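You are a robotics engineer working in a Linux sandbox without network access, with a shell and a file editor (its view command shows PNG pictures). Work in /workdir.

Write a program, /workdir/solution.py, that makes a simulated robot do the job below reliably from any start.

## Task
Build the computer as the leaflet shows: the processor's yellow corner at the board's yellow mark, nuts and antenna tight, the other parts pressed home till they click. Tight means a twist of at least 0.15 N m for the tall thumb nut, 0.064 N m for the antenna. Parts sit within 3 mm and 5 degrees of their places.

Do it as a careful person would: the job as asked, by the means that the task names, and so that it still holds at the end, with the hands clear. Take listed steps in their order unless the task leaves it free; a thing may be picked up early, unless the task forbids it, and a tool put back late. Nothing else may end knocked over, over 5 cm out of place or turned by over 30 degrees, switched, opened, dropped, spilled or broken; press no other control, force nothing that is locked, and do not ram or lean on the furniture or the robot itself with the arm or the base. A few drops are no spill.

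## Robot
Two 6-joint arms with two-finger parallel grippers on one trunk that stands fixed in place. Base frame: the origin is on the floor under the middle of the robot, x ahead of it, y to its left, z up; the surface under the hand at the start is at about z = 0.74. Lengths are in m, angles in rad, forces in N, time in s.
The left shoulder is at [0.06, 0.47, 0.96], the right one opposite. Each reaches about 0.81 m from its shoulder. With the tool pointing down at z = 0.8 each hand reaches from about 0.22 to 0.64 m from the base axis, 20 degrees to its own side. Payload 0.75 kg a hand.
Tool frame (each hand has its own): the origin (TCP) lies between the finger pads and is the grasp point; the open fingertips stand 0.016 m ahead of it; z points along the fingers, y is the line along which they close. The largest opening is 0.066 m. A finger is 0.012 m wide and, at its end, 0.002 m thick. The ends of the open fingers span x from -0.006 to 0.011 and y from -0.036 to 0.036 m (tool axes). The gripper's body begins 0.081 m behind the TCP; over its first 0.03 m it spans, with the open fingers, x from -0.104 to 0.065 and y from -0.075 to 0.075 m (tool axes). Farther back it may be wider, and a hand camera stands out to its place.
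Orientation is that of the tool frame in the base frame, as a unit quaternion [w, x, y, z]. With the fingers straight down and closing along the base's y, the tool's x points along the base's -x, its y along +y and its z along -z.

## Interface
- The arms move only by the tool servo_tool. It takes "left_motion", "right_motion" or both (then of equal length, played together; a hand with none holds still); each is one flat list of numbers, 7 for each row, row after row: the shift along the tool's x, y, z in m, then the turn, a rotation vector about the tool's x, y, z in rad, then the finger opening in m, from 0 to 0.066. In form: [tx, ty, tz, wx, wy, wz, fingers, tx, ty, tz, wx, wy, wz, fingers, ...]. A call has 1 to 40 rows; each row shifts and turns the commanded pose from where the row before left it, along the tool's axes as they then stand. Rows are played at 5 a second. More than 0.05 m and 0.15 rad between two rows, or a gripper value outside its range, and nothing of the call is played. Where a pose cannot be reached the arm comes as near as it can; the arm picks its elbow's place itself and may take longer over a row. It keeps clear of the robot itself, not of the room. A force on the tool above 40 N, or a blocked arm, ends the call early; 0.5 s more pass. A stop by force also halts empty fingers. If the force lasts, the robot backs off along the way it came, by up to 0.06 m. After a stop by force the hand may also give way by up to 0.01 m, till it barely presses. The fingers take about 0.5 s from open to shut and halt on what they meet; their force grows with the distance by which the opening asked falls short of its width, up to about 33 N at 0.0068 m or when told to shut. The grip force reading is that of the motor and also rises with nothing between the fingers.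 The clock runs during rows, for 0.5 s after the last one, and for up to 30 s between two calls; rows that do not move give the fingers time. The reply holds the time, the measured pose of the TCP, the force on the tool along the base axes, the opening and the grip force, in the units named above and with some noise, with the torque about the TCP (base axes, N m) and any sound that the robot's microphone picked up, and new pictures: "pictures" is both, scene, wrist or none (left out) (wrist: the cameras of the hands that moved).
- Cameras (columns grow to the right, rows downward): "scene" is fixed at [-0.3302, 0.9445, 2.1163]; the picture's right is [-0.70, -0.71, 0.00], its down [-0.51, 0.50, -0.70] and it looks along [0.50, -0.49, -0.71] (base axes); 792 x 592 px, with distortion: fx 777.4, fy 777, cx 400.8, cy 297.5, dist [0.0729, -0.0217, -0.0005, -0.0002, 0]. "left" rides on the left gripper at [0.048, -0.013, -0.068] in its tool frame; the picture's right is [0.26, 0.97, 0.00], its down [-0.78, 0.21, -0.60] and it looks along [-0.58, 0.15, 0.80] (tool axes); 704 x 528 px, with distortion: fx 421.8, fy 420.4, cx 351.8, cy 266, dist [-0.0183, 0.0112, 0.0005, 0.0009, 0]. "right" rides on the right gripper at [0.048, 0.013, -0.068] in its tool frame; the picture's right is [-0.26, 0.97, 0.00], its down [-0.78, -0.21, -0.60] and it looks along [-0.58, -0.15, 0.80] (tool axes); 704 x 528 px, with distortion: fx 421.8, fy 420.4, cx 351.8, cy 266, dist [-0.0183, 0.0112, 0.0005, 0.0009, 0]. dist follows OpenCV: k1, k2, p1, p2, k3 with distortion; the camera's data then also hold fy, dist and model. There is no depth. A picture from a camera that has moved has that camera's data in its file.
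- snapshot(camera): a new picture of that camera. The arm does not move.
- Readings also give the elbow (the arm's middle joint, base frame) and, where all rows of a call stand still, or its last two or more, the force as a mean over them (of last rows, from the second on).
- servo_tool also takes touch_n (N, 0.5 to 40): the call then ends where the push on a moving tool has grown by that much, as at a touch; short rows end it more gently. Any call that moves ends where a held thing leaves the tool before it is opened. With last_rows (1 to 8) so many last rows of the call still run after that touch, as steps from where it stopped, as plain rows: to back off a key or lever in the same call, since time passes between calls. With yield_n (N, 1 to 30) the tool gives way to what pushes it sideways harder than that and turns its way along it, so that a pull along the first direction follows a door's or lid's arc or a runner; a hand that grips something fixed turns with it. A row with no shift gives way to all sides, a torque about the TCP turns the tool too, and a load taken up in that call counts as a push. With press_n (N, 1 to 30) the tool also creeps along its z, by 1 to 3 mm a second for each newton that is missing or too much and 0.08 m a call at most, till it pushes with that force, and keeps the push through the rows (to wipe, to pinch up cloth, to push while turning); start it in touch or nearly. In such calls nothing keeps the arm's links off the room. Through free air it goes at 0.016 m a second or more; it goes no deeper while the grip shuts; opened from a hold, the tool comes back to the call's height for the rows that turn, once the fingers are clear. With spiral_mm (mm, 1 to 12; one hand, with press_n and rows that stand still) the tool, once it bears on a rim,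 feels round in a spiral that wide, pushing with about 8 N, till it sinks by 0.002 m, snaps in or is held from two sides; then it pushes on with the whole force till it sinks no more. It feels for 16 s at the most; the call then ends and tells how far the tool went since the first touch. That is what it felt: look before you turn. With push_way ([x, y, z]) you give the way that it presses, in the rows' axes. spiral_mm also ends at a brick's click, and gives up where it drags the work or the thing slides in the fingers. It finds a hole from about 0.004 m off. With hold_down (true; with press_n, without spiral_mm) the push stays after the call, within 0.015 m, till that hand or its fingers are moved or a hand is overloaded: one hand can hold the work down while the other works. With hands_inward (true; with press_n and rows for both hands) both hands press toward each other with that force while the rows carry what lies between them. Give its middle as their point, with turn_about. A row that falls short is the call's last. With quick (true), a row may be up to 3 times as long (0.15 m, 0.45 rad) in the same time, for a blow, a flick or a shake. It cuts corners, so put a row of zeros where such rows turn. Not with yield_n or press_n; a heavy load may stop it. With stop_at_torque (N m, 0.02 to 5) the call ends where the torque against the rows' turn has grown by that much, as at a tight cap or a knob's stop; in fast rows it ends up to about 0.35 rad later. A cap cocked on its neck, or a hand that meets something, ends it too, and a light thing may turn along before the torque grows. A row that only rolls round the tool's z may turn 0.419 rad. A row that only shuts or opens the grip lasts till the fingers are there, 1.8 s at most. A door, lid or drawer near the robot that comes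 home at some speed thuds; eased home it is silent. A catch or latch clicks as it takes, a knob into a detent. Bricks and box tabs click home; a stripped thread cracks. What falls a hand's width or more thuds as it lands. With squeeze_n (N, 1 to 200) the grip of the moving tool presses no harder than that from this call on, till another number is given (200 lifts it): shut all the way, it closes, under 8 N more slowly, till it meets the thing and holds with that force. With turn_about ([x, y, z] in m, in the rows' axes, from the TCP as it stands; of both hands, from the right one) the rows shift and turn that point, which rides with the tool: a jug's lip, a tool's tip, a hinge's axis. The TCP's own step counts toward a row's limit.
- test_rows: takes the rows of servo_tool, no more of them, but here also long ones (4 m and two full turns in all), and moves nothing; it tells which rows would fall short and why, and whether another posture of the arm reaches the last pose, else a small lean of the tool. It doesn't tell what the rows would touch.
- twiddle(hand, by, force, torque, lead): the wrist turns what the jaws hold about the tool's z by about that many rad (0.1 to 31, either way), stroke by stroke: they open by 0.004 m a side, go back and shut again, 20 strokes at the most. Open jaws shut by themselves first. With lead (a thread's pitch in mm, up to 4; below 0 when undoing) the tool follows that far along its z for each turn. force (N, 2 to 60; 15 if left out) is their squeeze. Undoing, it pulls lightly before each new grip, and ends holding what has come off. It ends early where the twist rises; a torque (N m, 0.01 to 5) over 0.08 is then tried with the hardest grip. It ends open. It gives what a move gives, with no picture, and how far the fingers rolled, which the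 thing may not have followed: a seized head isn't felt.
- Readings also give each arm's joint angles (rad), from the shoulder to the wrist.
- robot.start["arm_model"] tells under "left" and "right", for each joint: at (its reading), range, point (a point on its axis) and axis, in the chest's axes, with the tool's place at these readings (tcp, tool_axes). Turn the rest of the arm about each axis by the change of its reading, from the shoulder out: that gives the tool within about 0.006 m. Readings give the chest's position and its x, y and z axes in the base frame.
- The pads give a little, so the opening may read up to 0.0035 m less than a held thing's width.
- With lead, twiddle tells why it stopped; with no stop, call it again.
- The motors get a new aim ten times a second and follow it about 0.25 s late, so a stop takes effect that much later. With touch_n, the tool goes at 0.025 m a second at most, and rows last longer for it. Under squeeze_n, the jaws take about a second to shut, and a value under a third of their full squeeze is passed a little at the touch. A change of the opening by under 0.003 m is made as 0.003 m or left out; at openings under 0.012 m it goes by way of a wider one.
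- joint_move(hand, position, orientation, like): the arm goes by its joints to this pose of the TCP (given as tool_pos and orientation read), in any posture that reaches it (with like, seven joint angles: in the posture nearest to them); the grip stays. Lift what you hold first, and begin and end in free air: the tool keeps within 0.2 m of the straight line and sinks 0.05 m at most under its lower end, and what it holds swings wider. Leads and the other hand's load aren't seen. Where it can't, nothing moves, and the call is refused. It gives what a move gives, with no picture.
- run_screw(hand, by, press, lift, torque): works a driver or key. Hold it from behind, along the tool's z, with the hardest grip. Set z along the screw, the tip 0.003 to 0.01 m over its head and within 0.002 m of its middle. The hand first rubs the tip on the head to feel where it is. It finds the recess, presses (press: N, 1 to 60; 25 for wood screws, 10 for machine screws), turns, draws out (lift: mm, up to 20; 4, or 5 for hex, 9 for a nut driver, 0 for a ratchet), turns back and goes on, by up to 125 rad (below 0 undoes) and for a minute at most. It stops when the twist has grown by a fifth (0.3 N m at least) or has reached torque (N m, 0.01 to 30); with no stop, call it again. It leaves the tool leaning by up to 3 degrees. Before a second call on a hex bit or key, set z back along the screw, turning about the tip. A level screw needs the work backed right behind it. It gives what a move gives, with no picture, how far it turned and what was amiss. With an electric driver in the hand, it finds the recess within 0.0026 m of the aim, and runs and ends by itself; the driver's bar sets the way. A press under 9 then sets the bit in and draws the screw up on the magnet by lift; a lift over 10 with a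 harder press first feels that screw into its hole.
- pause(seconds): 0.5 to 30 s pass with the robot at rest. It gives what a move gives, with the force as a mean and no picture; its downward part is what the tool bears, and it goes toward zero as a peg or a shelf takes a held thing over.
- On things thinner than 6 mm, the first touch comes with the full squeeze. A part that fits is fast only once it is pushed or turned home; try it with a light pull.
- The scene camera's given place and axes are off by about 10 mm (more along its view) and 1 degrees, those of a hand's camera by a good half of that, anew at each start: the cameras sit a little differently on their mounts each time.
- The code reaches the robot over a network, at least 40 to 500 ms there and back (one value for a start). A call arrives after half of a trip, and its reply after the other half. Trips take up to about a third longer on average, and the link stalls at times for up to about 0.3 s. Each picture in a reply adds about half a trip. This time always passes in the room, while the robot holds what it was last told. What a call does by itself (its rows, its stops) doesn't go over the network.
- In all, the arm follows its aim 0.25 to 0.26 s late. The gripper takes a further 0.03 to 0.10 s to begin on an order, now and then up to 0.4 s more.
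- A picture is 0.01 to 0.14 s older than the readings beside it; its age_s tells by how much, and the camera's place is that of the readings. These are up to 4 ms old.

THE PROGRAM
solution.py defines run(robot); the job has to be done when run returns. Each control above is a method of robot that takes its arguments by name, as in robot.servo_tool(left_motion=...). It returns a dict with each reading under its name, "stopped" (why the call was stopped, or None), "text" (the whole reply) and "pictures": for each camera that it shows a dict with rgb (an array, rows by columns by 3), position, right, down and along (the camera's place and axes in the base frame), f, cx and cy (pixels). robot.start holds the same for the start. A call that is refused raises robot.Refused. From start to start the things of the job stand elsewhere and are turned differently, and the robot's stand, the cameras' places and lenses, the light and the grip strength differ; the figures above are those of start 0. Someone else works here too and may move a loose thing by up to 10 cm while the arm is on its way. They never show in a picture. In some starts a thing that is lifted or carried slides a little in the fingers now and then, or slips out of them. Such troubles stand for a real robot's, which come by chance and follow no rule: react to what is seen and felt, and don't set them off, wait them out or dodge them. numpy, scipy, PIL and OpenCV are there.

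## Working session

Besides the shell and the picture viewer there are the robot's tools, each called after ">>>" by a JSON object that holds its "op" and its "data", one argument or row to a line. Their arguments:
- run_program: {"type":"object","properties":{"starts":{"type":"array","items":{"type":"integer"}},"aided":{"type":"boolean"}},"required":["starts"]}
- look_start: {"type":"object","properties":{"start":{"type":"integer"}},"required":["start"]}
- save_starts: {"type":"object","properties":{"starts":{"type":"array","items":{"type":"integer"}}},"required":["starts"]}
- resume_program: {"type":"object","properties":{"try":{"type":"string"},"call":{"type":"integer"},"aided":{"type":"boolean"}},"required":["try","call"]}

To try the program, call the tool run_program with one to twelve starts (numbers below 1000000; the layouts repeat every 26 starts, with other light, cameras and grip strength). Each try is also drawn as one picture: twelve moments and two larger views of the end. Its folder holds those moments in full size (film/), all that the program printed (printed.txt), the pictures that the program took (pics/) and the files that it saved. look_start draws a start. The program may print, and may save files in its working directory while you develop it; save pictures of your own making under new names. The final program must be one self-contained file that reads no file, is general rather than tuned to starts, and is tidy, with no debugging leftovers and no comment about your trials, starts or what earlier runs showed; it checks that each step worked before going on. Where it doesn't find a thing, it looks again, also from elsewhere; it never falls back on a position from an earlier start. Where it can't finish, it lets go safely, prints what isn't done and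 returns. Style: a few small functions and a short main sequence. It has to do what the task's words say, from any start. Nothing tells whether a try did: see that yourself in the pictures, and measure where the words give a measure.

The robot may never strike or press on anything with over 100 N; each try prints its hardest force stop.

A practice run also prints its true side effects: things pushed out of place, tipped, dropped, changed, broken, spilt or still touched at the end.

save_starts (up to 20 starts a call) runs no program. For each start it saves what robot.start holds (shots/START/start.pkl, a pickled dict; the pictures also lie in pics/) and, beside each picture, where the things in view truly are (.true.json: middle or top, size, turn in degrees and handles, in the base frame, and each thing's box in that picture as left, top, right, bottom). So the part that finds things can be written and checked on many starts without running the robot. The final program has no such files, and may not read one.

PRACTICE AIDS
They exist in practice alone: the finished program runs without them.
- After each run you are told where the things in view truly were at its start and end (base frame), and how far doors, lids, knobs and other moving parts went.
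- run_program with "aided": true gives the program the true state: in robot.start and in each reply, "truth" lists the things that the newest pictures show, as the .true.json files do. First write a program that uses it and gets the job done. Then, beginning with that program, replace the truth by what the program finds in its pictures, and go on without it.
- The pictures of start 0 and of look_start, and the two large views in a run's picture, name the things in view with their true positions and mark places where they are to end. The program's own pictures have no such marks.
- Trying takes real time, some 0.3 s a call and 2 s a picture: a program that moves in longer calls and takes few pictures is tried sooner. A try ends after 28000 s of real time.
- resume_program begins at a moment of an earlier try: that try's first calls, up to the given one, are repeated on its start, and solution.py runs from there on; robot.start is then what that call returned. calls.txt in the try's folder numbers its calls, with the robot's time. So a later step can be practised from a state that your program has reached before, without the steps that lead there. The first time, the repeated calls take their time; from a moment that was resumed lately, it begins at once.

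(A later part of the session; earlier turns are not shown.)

>>> {"op": "run_program", "data": {
  "starts": [26,29,49,32],
  "aided": true
}}

```text
start 26: the program ran to its end; ended at 344 s after 181 calls; force stops 0; side effects: gc chip is still touched; picture: runs/026_start26/film.png
truly, at the start (base frame, m): processor middle [0.683, 0.276, 0.759], turned -75.0 degrees; cooler middle [0.758, 0.378, 0.754], turned -78.0 degrees; tall thumb nut middle [0.635, 0.505, 0.76], turned -124.0 degrees; tall thumb nut middle [0.45, 0.477, 0.76], turned -79.0 degrees; cooler fan middle [0.634, 0.353, 0.748], turned -94.0 degrees; red memory stick middle [0.468, 0.359, 0.763], turned -99.0 degrees; white memory stick middle [0.474, 0.396, 0.763], turned -99.0 degrees; white memory stick middle [0.462, 0.321, 0.763], turned -99.0 degrees; red memory stick middle [0.456, 0.284, 0.763], turned -99.0 degrees; graphics card middle [0.71, -0.279, 0.782], turned -95.0 degrees; sound card middle [0.661, -0.275, 0.773], turned -95.0 degrees; teal drive middle [0.565, -0.153, 0.794], turned -90.0 degrees; teal drive middle [0.565, -0.201, 0.794], turned -90.0 degrees; purple heat sink middle [0.535, -0.275, 0.748], turned -128.0 degrees; yellow flash stick middle [0.331, -0.16, 0.77], turned -69.0 degrees; antenna middle [0.352, -0.217, 0.801], turned -69.0 degrees
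truly, at the end (base frame, m): processor middle [0.453, 0.098, 0.766], turned -89.0 degrees; cooler middle [0.758, 0.378, 0.754], turned -78.0 degrees; tall thumb nut middle [0.635, 0.505, 0.76], turned -124.0 degrees; tall thumb nut middle [0.45, 0.477, 0.76], turned -79.0 degrees; cooler fan middle [0.634, 0.353, 0.748], turned -94.0 degrees; red memory stick middle [0.468, 0.359, 0.763], turned -99.0 degrees; white memory stick middle [0.474, 0.396, 0.763], turned -99.0 degrees; white memory stick middle [0.462, 0.321, 0.763], turned -99.0 degrees; red memory stick middle [0.456, 0.284, 0.763], turned -99.0 degrees; graphics card middle [0.71, -0.279, 0.782], turned -95.0 degrees; sound card middle [0.661, -0.275, 0.773], turned -95.0 degrees; teal drive middle [0.565, -0.153, 0.794], turned -90.0 degrees; teal drive middle [0.565, -0.201, 0.794], turned -90.0 degrees; purple heat sink middle [0.535, -0.275, 0.748], turned -128.0 degrees; yellow flash stick middle [0.331, -0.16, 0.77], turned -69.0 degrees; computer test frame middle [0.408, 0.064, 0.762], turned -89.0 degrees
69 mishap the fingers have missed the processor
181 mishap I have lost the processor
^^^^^^^^^^^^^^^^^^^^^^^^^^^^^^^^^^^^^^^^^^^^^^^^^^^^^^^^^^^^^^^^^^^^
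  File "solution.py", line 796, in play
    reply = self.world.call("servo_tool", **{self.name + "_motion": rows}, **options)
  File "solution.py", line 1057, in call
    raise Lost(part)
<run_path>.Lost: I have lost the processor

calls 181 pictures 63 clock 343.9 cpu 31

start 29: the program ran to its end; ended at 239 s after 127 calls; force stops 0; side effects: gc chip is still touched; picture: runs/026_start29/film.png
truly, at the start (base frame, m): processor middle [0.554, 0.218, 0.759], turned -108.0 degrees; cooler middle [0.77, 0.279, 0.754], turned -56.0 degrees; tall thumb nut middle [0.589, 0.304, 0.76], turned -99.0 degrees; tall thumb nut middle [0.542, 0.294, 0.76], turned -79.0 degrees; cooler fan middle [0.704, 0.435, 0.748], turned -96.0 degrees; red memory stick middle [0.408, 0.284, 0.763], turned -80.0 degrees; white memory stick middle [0.401, 0.322, 0.763], turned -80.0 degrees; white memory stick middle [0.415, 0.247, 0.763], turned -80.0 degrees; red memory stick middle [0.421, 0.21, 0.763], turned -80.0 degrees; graphics card middle [0.658, -0.27, 0.782], turned -77.0 degrees; sound card middle [0.61, -0.281, 0.773], turned -77.0 degrees; teal drive middle [0.497, -0.225, 0.794], turned -96.0 degrees; teal drive middle [0.492, -0.272, 0.794], turned -96.0 degrees; purple heat sink middle [0.511, -0.365, 0.748], turned -80.0 degrees; yellow flash stick middle [0.315, -0.142, 0.77], turned -65.0 degrees; antenna middle [0.34, -0.196, 0.801], turned -65.0 degrees
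truly, at the end (base frame, m): processor middle [0.554, 0.219, 0.759], turned -107.0 degrees; cooler middle [0.77, 0.279, 0.754], turned -56.0 degrees; tall thumb nut middle [0.589, 0.304, 0.76], turned -99.0 degrees; tall thumb nut middle [0.542, 0.294, 0.76], turned -79.0 degrees; cooler fan middle [0.704, 0.435, 0.748], turned -96.0 degrees; red memory stick middle [0.408, 0.284, 0.763], turned -80.0 degrees; white memory stick middle [0.401, 0.322, 0.763], turned -80.0 degrees; graphics card middle [0.658, -0.27, 0.782], turned -77.0 degrees; sound card middle [0.61, -0.281, 0.773], turned -77.0 degrees; teal drive middle [0.497, -0.225, 0.794], turned -96.0 degrees; teal drive middle [0.492, -0.272, 0.794], turned -96.0 degrees; purple heat sink middle [0.511, -0.365, 0.748], turned -80.0 degrees; yellow flash stick middle [0.315, -0.184, 0.77], turned -65.0 degrees; antenna middle [0.34, -0.238, 0.801], turned -65.0 degrees; processor rest middle [0.554, 0.219, 0.748], turned -108.0 degrees; memory holder middle [0.411, 0.266, 0.75], turned -80.0 degrees
91 mishap the fingers have missed the processor
108 mishap the fingers have missed the processor
127 mishap the fingers have missed the processor
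ck(part, grip)
    ~~~~^^^^^^^^^^^^
  File "solution.py", line 1257, in pick
    shut_on(part, part.width)
    ~~~~~~~^^^^^^^^^^^^^^^^^^
  File "solution.py", line 1251, in shut_on
    raise Failed("the fingers have missed the " + thing.name)
<run_path>.Failed: the fingers have missed the processor

calls 127 pictures 27 clock 238.6 cpu 22

start 49: the program ran to its end; ended at 381 s after 172 calls; force stops 0; side effects: gc chip is still touched; picture: runs/026_start49/film.png
truly, at the start (base frame, m): processor middle [0.645, 0.253, 0.759], turned -107.0 degrees; cooler middle [0.646, 0.341, 0.754], turned -92.0 degrees; tall thumb nut middle [0.663, 0.45, 0.76], turned -61.0 degrees; tall thumb nut middle [0.541, 0.41, 0.76], turned -104.0 degrees; cooler fan middle [0.75, 0.356, 0.748], turned -86.0 degrees; red memory stick middle [0.453, 0.308, 0.763], turned -79.0 degrees; white memory stick middle [0.445, 0.345, 0.763], turned -79.0 degrees; white memory stick middle [0.46, 0.27, 0.763], turned -79.0 degrees; red memory stick middle [0.467, 0.233, 0.763], turned -79.0 degrees; graphics card middle [0.756, -0.311, 0.782], turned -89.0 degrees; sound card middle [0.706, -0.312, 0.773], turned -89.0 degrees; teal drive middle [0.547, -0.235, 0.794], turned -88.0 degrees; teal drive middle [0.549, -0.283, 0.794], turned -88.0 degrees; purple heat sink middle [0.433, -0.245, 0.748], turned -99.0 degrees; yellow flash stick middle [0.326, -0.117, 0.77], turned -73.0 degrees; antenna middle [0.343, -0.175, 0.801], turned -73.0 degrees
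truly, at the end (base frame, m): processor middle [0.403, 0.038, 0.772], turned -87.0 degrees; cooler middle [0.646, 0.341, 0.754], turned -92.0 degrees; tall thumb nut middle [0.663, 0.45, 0.76], turned -61.0 degrees; tall thumb nut middle [0.541, 0.41, 0.76], turned -104.0 degrees; cooler fan middle [0.75, 0.356, 0.748], turned -86.0 degrees; red memory stick middle [0.453, 0.308, 0.763], turned -79.0 degrees; white memory stick middle [0.445, 0.345, 0.763], turned -79.0 degrees; white memory stick middle [0.46, 0.27, 0.763], turned -79.0 degrees; red memory stick middle [0.467, 0.233, 0.763], turned -79.0 degrees; graphics card middle [0.756, -0.311, 0.782], turned -89.0 degrees; sound card middle [0.706, -0.312, 0.773], turned -89.0 degrees; teal drive middle [0.547, -0.235, 0.794], turned -88.0 degrees; teal drive middle [0.549, -0.283, 0.794], turned -88.0 degrees; purple heat sink middle [0.433, -0.245, 0.748], turned -99.0 degrees; yellow flash stick middle [0.315, -0.183, 0.77], turned -53.0 degrees; antenna middle [0.351, -0.231, 0.801], turned -53.0 degrees
172 mishap I have lost the processor
^^^^^^^^^^^^^^^^^^^^^^^^^^^^^^^^^^^^^^^^^^^^^^^^^^^^^^^^^^^^^^^^^^^^
  File "solution.py", line 796, in play
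    reply = self.world.call("servo_tool", **{self.name + "_motion": rows}, **options)
  File "solution.py", line 1057, in call
    raise Lost(part)
<run_path>.Lost: I have lost the processor

calls 172 pictures 56 clock 380.5 cpu 30

start 32: the program ran to its end; ended at 1650 s after 949 calls; force stops 0; side effects: none; picture: runs/026_start32/film.png
truly, at the start (base frame, m): processor middle [0.645, 0.212, 0.759], turned -108.0 degrees; cooler middle [0.605, 0.324, 0.754], turned -96.0 degrees; tall thumb nut middle [0.641, 0.413, 0.76], turned -113.0 degrees; tall thumb nut middle [0.49, 0.41, 0.76], turned -116.0 degrees; cooler fan middle [0.594, 0.478, 0.748], turned -100.0 degrees; red memory stick middle [0.422, 0.313, 0.763], turned -85.0 degrees; white memory stick middle [0.419, 0.351, 0.763], turned -85.0 degrees; white memory stick middle [0.426, 0.276, 0.763], turned -85.0 degrees; red memory stick middle [0.429, 0.238, 0.763], turned -85.0 degrees; graphics card middle [0.67, -0.311, 0.782], turned -93.0 degrees; sound card middle [0.621, -0.308, 0.773], turned -93.0 degrees; teal drive middle [0.515, -0.223, 0.794], turned -72.0 degrees; teal drive middle [0.53, -0.268, 0.794], turned -72.0 degrees; purple heat sink middle [0.476, -0.349, 0.748], turned -92.0 degrees; yellow flash stick middle [0.38, -0.195, 0.77], turned -58.0 degrees; antenna middle [0.412, -0.246, 0.801], turned -58.0 degrees
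truly, at the end (base frame, m): cooler middle [0.393, 0.044, 0.783], turned -89.0 degrees; tall thumb nut middle [0.347, 0.044, 0.793], turned -157.0 degrees; tall thumb nut middle [0.439, 0.045, 0.793], turned 112.0 degrees; cooler fan middle [0.393, 0.044, 0.805], turned -88.0 degrees; red memory stick middle [0.39, 0.125, 0.779], turned -89.0 degrees; white memory stick middle [0.39, 0.102, 0.778], turned -89.0 degrees; white memory stick middle [0.392, -0.014, 0.778], turned 91.0 degrees; red memory stick middle [0.392, -0.037, 0.778], turned 91.0 degrees; graphics card middle [0.674, -0.311, 0.782], turned -96.0 degrees; sound card middle [0.623, -0.305, 0.773], turned -96.0 degrees; teal drive middle [0.415, -0.092, 0.801], turned -89.0 degrees; teal drive middle [0.415, -0.123, 0.801], turned -89.0 degrees; purple heat sink middle [0.272, -0.053, 0.768], turned -89.0 degrees; yellow flash stick middle [0.315, -0.111, 0.777], turned -89.0 degrees; antenna middle [0.255, -0.112, 0.808], turned -45.0 degrees; card holder middle [0.66, -0.309, 0.753], turned -96.0 degrees
903 mishap I cannot reach the graphics card
924 mishap I cannot reach the graphics card
949 mishap I cannot reach the graphics card
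548, in build
    persist(desk, install, part)
    ~~~~~~~^^^^^^^^^^^^^^^^^^^^^
  File "solution.py", line 1532, in persist
    return step(*arguments)
  File "solution.py", line 1512, in install
    raise Failed("I cannot reach the " + part.name)
<run_path>.Failed: I cannot reach the graphics card

calls 949 pictures 238 clock 1649.5 cpu 83
```

```bash
cd /workdir; for s in 26 29 49; do echo "#### $s"; sed -n '/surveyed/,$p' runs/026_start$s/say.txt | grep -v " fit \|travel\|drag\|watch\|^  File\|^    " | cut -c1-200 | head -42; done
```

```text
#### 26
== kept 36 surveyed  t 84.2
   . at grip [ 0.3 -1.1  1.5  0.1 -0.   0.1]
shut # 48 p [537.6  82.6 779. ] lag [-0.  4. -1.  1.  2.  2.] F [-1.8  1.9  3. ] gap 8.8
   . slid board [-1.8 -2.5  0.  -0.   0.   0.3] from home [-167.6   -3.2   -0.6   -0.    -0.     1.9]
== kept 60 drawn  t 121.6
   . ===== processor
   . plan [ -5.7   0.   22.5   0.  -30.    0. ] 0.0 [-0.38  1.01  0.95  0.38  0.78 -0.9 ] [-0.9   0.7   1.56  0.63  0.65 -1.42]
   . at grip [-0.7 -0.1  0.6 -0.  -0.1 -0.1]
shut # 69 p [680.4 282.  778.3] lag [-0.  3.  5. -1. -3. -1.] F [ 1.2 -0.4  3.3] gap 32.8
69 mishap the fingers have missed the processor
   . plan [ -5.7   0.   22.5   0.  -30.    0. ] 0.0 [-0.38  1.01  0.96  0.38  0.78 -0.91] [-0.9   0.7   1.56  0.63  0.65 -1.42]
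   . at grip [0.3 0.  0.1 0.  0.1 0.3]
shut # 82 p [678.5 282.6 776. ] lag [ 1.  1. -0. -7. -1.  3.] F [-14.2   5.5   3.4] gap 35.9
   . in hand 0.5227 [ 0.3  0.6  0.9 -1.2 -0.4  2.1] grip [ 1.5 -0.8  2.3  0.   0.3  2.4]
== kept 84 picked processor t 156.7
  > 88 [ 2.9  0.2 39.2  0.  -1.3 -0.2] [ 4.  -0.2 37.   0.3 -0.9 -1.7] [0.53 0.68] F [-0.1  0.3  3.5] true z 59 [ 2.4  4.6 -0.7] 2
  > 91 [ 1.   1.2  6.8  0.1 -0.1 -0.2] [ 0.9  1.8  5.9 -0.7 -1.4 -0.6] [0.56 0.55] F [ 0.4 -0.9  3.8] true z 28 [ 2.5  5.6 -0.8] 1
  > 97 [ 0.3 -0.2  5.8  0.1  0.   0.3] [ 0.6 -0.4  5.8 -0.2  0.1  0.1] [0.61 0.55] F [-4.9  6.4  2.6] true z 28 [ 2.9  5.3 -0.9] 1
  > 104 [-0.5 -1.   2.  -0.5  0.1  0.3] [-0.4 -0.9  2.  -0.5 -0.1  0.1] [0.55 0.75] F [-5.6  7.8 10.4] true z 24 [ 3.1  4.7 -0.6] 1
  > 107 [-1.4  0.8  2.6 -0.   0.2  0.3] [-1.1  0.6  3.2 -0.2  0.2  0.1] [0.56 0.56] F [ 2.  -2.4 -7.2] true z 26 [ 3.3  5.3 -0.5] 1
  > 113 [ 0.4 -1.3  6.8 -0.2 -0.2 -0.2] [ 0.1 -1.5  7.  -0.3 -0.2 -0.1] [0.62 0.53] F [ 3.3 -4.5 -5.3] true z 30 [ 2.6  5.3 -0.6] 1
  > 120 [ 0.  -0.3  1.9 -0.7 -0.   0.5] [ 0.4 -0.4  1.8 -0.8 -0.   0.3] [0.57 0.59] F [-6.8  8.7  7.1] true z 25 [ 2.7  5.3 -0.8] 1
  ! 121 servo_tool {'press_n': 9, 'spiral_mm': 2.3333333333333335, 'push_way': [0.48191060899829646, -0.02788572183132119, 0.8757765419630952]} None ['the left tool went since the first touch: [0.0002
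  > 123 [ 1.  -0.7  1.4 -1.2 -0.5  0. ] [ 0.6 -0.7  1.7 -1.2 -0.9  0.1] [0.53 0.64] F [-11.2   9.3  12.7] true z 25 [ 3.5  4.9 -0.9] 1
press 5 # 124 p [449.8  94.7 785.2] lag [ -2.  26. -13. -29.  22.  26.] F [-11.2  11.   14.1] gap 35.9
  > 126 [ 0.5 -0.8  1.6 -1.1 -0.6  0.3] [ 0.5 -0.8  1.8 -1.1 -0.4  0.5] [0.58 0.64] F [-11.7   8.6  15.1] true z 24 [ 3.5  4.9 -0.9] 1
  > 129 [ 0.4 -0.7  2.7 -0.7 -0.2 -0.1] [0.7 0.3 2.2 0.3 1.2 0.1] [0.57 0.61] F [ 3.1 -9.2 -6.3] true z 25 [ 3.5  6.  -0.5] 1
  > 135 [-0.7 -0.4  5.3  0.1  0.2 -0. ] [-0.5 -1.7  6.5 -0.8 -1.1  0.3] [0.61 0.66] F [-0.8  2.3 -4.5] true z 29 [ 2.9  5.  -0.1] 1
  > 142 [ 0.5 -0.8  1.6 -0.4 -0.1  0.6] [ 0.5 -1.   2.  -0.5 -0.2  0.6] [0.58 0.71] F [-2.1  1.8  9.5] true z 25 [ 3.1  5.6 -0.7] 1
  ! 143 servo_tool {'press_n': 9, 'spiral_mm': 2.6666666666666665, 'push_way': [0.48214841589476115, -0.028257289322026955, 0.8756337308774391]} None ['the left tool went since the first touch: [0.0, 
  > 145 [ 0.5 -1.   2.2 -0.2 -0.5  1.3] [ 0.5 -1.   2.2 -0.4 -0.3  1.2] [0.58 0.65] F [ 7.6 -6.6  9.2] true z 25 [ 2.9  5.5 -0.5] 1
  > 148 [-3.9 -2.2  3.4  0.1 -0.1  0.4] [-4.3 -2.3  3.2  0.3  0.3  0.4] [0.54 0.81] F [ 8.2 -9.7 -7.6] true z 26 [ 3.   5.1 -0.4] 0
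  > 154 [-0.4  0.1  5.5 -0.2  0.  -0.4] [-0.4 -0.1  6.  -0.4 -0.8 -0.4] [0.63 0.6 ] F [ 6.  -8.4 -6.5] true z 29 [ 2.9  5.6 -0.6] 1
  > 161 [ 0.4  0.2  2.1 -0.4  0.   0.5] [ 0.3 -0.1  2.3 -0.3  0.   0.7] [0.56 0.58] F [-4.3  7.   8.8] true z 25 [ 2.7  4.4 -0.3] 1
  ! 162 servo_tool {'press_n': 9, 'spiral_mm': 3.0, 'push_way': [0.4758377728592141, -0.031049888242899108, 0.8789848225996203]} None ['the left tool went since the first touch: [-0.0008, 0.0011, -0.0
  > 164 [-0.4  0.6  1.7 -1.4 -0.7  1.7] [ 0.2 -0.   1.8 -1.   0.4  1. ] [0.51 0.6 ] F [  3.8 -10.6   6.9] true z 23 [ 3.   5.2 -0.8] 3
  > 167 [-1.7  3.2  3.1 -0.9 -0.1  1.5] [-1.2  0.2  3.  -0.8  0.7  0.7] [0.56 0.53] F [  9.7 -18.   -9.3] true z 24 [2.8 4.5 0.3] 2
  > 173 [-0.7  0.2  4.9 -0.   0.2 -0.6] [-0.8 -0.   5.5 -0.3  2.3 -0.7] [0.59 0.64] F [ 3.  -1.7 -6.2] true z 26 [ 2.4  4.2 -0.2] 3
  > 180 [-0.6 -0.2  2.2 -0.4  0.1  0.5] [-0.  -0.2  2.  -0.3 -0.1  0.3] [0.57 0.61] F [-2.4  0.9  9. ] true z 24 [ 3.2  4.7 -0.7] 1
  ! 181 servo_tool {'press_n': 9, 'spiral_mm': 3.333333333333333, 'push_way': [0.5360504588723372, -0.02410487539746785, 0.8438417271768613]} None ['the left tool went since the first touch: [0.0028, 
181 mishap I have lost the processor
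Traceback (most recent call last):
#### 29
== kept 36 surveyed  t 85.0
   . move holder 0.1516 [ 0.   6.6 22.6 -7.9  7.9 89.8] 0.0 [-17.1 -36.2   0.    0.    0.    0. ]
   . at grip [-0.2  0.1 -0.8  0.1 -0.1 -0.1]
shut # 47 p [ 327.3 -162.2  762.7] lag [-1.  3.  3.  4. -1.  0.] F [-5.1 -8.7  3.1] gap 35.3
   . slid holder [-1.1 -2.1 -0.7  0.  -0.  -0.4] from home [-18.2 -38.3  -0.7   0.   -0.   -0.4]
   . at grip [-0.2  0.7 -1.3  0.3  0.1 -0.3]
shut # 65 p [486.9  25.5 781.9] lag [  1. -25.  -2.   2.   3.   0.] F [12.6 -9.7 -0.1] gap 8.6
   . slid board [ 2.7  2.3  0.  -0.  -0.   0.5] from home [-182.1   12.5   -0.5    0.    -0.    -4. ]
== kept 77 drawn  t 161.9
   . ===== processor
   . plan [  0.5   0.   21.8   0.  -10.    0. ] 0.0 [-0.49  0.82  1.27  0.06  0.87 -0.29] [-0.96  0.81  1.25  0.19  0.97 -1.14]
   . at grip [-0.3  0.1  0.7  0.1 -0.3 -0.1]
shut # 91 p [556.8 218.7 777.1] lag [-0.  6.  1. -5. -5.  7.] F [-2.8  1.3  5.3] gap 32.8
91 mishap the fingers have missed the processor
   . plan [  0.5   0.   21.8   0.  -10.    0. ] 0.0 [-0.49  0.82  1.27  0.06  0.87 -0.29] [-0.96  0.81  1.26  0.19  0.97 -1.14]
   . at grip [-0.   0.4 -0.  -0.2  0.2 -0.3]
shut # 108 p [556.1 217.7 777.1] lag [ 1.  3.  2.  2. -3.  3.] F [-7.4  4.1  3.7] gap 32.8
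108 mishap the fingers have missed the processor
   . plan [  0.5   0.   21.8   0.  -10.    0. ] 0.0 [-0.49  0.82  1.27  0.06  0.87 -0.29] [-0.96  0.81  1.26  0.19  0.97 -1.14]
   . at grip [-1.8  0.7 -0.1 -0.4  0.1  0.1]
shut # 127 p [557.8 218.1 777.3] lag [-0.  5.  0.  7.  3. -1.] F [ 5.9 -3.1  5. ] gap 32.8
127 mishap the fingers have missed the processor
Traceback (most recent call last):
<run_path>.Failed: the fingers have missed the processor

ck(part, grip)
<run_path>.Failed: the fingers have missed the processor

calls 127 pictures 27 clock 238.6 cpu 22
#### 49
== kept 36 surveyed  t 101.2
   . move holder 0.1867 [ 0.   6.6 22.6 -7.9  7.9 89.8] 0.0 [-17.4 -57.4   0.    0.    0.   20. ]
   . at grip [ 1.2  1.7  1.5 -0.2  0.1 -0.3]
shut # 51 p [ 329.1 -142.9  760.7] lag [ 1.  4.  1. -1.  1.  0.] F [-5.3 -7.8  2.7] gap 35.4
   . slid holder [-1.8 -0.1 -0.8  0.1 -0.  -0.1] from home [-19.  -58.1  -0.8   0.1   0.   19.9]
   . at grip [1.3 0.4 0.6 0.2 0.2 0.1]
shut # 73 p [533.2  24.9 779.6] lag [ -1.  -0.  10.  -1. -10.   7.] F [-17.4  12.5   4.5] gap 8.6
   . slid board [-1.9 -1.6  0.4  0.   0.   0.4] from home [-234.1   -2.3   -0.3    0.1    0.1   -0.1]
== kept 87 drawn  t 202.7
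   . ===== processor
   . plan [ -2.6   0.   22.5   0.  -20.    0. ] 0.0 [-0.36  0.94  1.06  0.03  0.79 -0.09] [-1.02  0.76  1.38  0.39  0.84 -1.28]
   . at grip [ 2.2 -0.7  1.4 -0.   0.5  0.4]
shut # 98 p [640.6 253.1 777.1] lag [  1. -24.   1.  -4.  -1.  13.] F [10.6 -4.1  0.7] gap 38.8
   . in hand 0.6747 [-0.4 -0.3  1.8 -1.4 -0.9 -0.6] grip [ 1.7 -0.3  2.4 -1.5  1.3 -0.1]
== kept 100 picked processor t 226.3
  > 104 [ 4.9  2.3 32.3  0.2 -1.4  0.3] [ 3.9  1.9 30.5  0.4 -1.6  0.2] [0.67 0.75] F [0.3 0.2 2.2] true z 53 [-2.2 -1.5  0.1] 1
  > 107 [-2.1  1.   6.8  0.4 -0.   0.1] [-2.2  0.3  6.6  0.3  0.1  0.4] [0.67 0.69] F [-4.7  7.2  1.7] true z 28 [-2.5 -2.2  0.2] 2
  > 113 [0.3 1.1 5.  0.3 0.  0.2] [ 0.5  1.3  4.8  0.7 -0.1  0.5] [0.6  0.68] F [-4.2  6.   1.3] true z 27 [-2.7 -1.3 -0.6] 2
  > 118 [-0.1 -0.9  2.8 -0.   0.   0.3] [-0.2 -1.   2.9  0.3  0.2  0.5] [0.64 0.57] F [-0.8 -1.2 12.8] true z 25 [-2.2 -1.2 -0.4] 1
  > 121 [-0.6 -0.6  5.5  0.1  0.2  0.1] [-0.7 -0.4  6.   0.   0.2  0.1] [0.65 0.67] F [ 4.8 -8.1 -4.4] true z 28 [-2.9 -1.6 -0.4] 2
  > 127 [ 0.2 -0.4  6.4 -0.3 -0.1  0.1] [ 0.3 -0.3  6.6 -0.3 -0.1  0.1] [0.67 0.72] F [ 3.4 -4.7 -5.3] true z 29 [-2.9 -1.5  0.3] 1
  > 132 [ 0.  -1.5  2.4 -0.5 -0.1  0.3] [ 0.4 -1.2  2.8 -0.4 -0.7  0.6] [0.6  0.64] F [ 0.3 -1.6 11.4] true z 25 [-2.8 -1.5  0.4] 1
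  ! 133 servo_tool {'press_n': 9, 'spiral_mm': 2.3333333333333335, 'push_way': [0.3129991078917672, -0.0028805787982774363, 0.9497490514471415]} None ['the left tool went since the first touch: [0.000
  > 135 [ 0.6 -1.3  2.5 -1.  -0.5  0.1] [ 0.4 -1.2  2.7 -1.2 -0.9  0.3] [0.6 0.6] F [-5.4  3.5 13. ] true z 25 [-2.7 -1.5 -0.6] 1
  > 138 [ 1.2  1.6  3.6 -0.4 -0.   0.2] [ 1.3  1.6  3.6 -0.5  0.   0.2] [0.56 0.65] F [-5.9  9.1  2.4] true z 26 [-1.8 -1.7  0.3] 1
  > 144 [-0.6  0.6  5.   0.3  0.2  0.1] [-0.4  0.2  4.9  0.1  0.   0.2] [0.57 0.65] F [-3.6  7.   1.2] true z 27 [-2.5 -1.1 -0.4] 1
  > 149 [ 0.1 -1.1  2.8 -0.5 -0.1  0.7] [ 0.2 -1.4  2.9 -0.3 -0.3  0.8] [0.59 0.58] F [-6.3 11.1 14.5] true z 25 [-1.8 -1.6 -0.4] 1
  ! 150 servo_tool {'press_n': 9, 'spiral_mm': 2.6666666666666665, 'push_way': [0.2944885432840047, -0.010284795973709758, 0.9555996655745771]} None ['the left tool went since the first touch: [-0.005
  > 152 [-5.5 -1.4  3.1 -0.6 -0.6  0.7] [-5.7 -1.1  3.2 -0.8 -0.7  0.7] [0.72 0.7 ] F [ 7.2 -9.3  9.1] true z 25 [-2.8 -1.2 -0.1] 1
  > 155 [-9.7  1.5  3.2 -0.1 -0.3  0.7] [-10.3   1.5   2.9   0.1   0.7   0.2] [0.68 0.79] F [-0.2  2.2  1.2] true z 26 [-2.3 -1.6 -0.4] 1
  > 161 [-1.7 -0.5  2.4  0.1  0.1 -0.5] [-4.7  0.5  2.6 -1.9  0.6 -1.7] [0.69 0.64] F [-3.3 -7.3 -2.3] true z 24 [-1.2 -1.1  0.3] 4
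  > 168 [ 0.8  0.9  2.7 -0.   0.   0.4] [-2.9  0.7  2.2 -0.8  2.7 -1.2] [0.63 0.64] F [-13.4  11.7   7.6] true z 23 [-1.6 -1.  -0.1] 5
  > 171 [-2.4  0.8  2.8 -0.2  0.8  0.3] [-3.7  0.6  2.7 -1.5  3.1 -1.5] [0.69 0.72] F [-13.3  12.5  -1.8] true z 23 [-2.7 -1.2  0.4] 5
172 mishap I have lost the processor
Traceback (most recent call last):
<run_path>.Lost: I have lost the processor

^^^^^^^^^^^^^^^^^^^^^^^^^^^^^^^^^^^^^^^^^^^^^^^^^^^^^^^^^^^^^^^^^^^^
<run_path>.Lost: I have lost the processor

calls 172 pictures 56 clock 380.5 cpu 30
```

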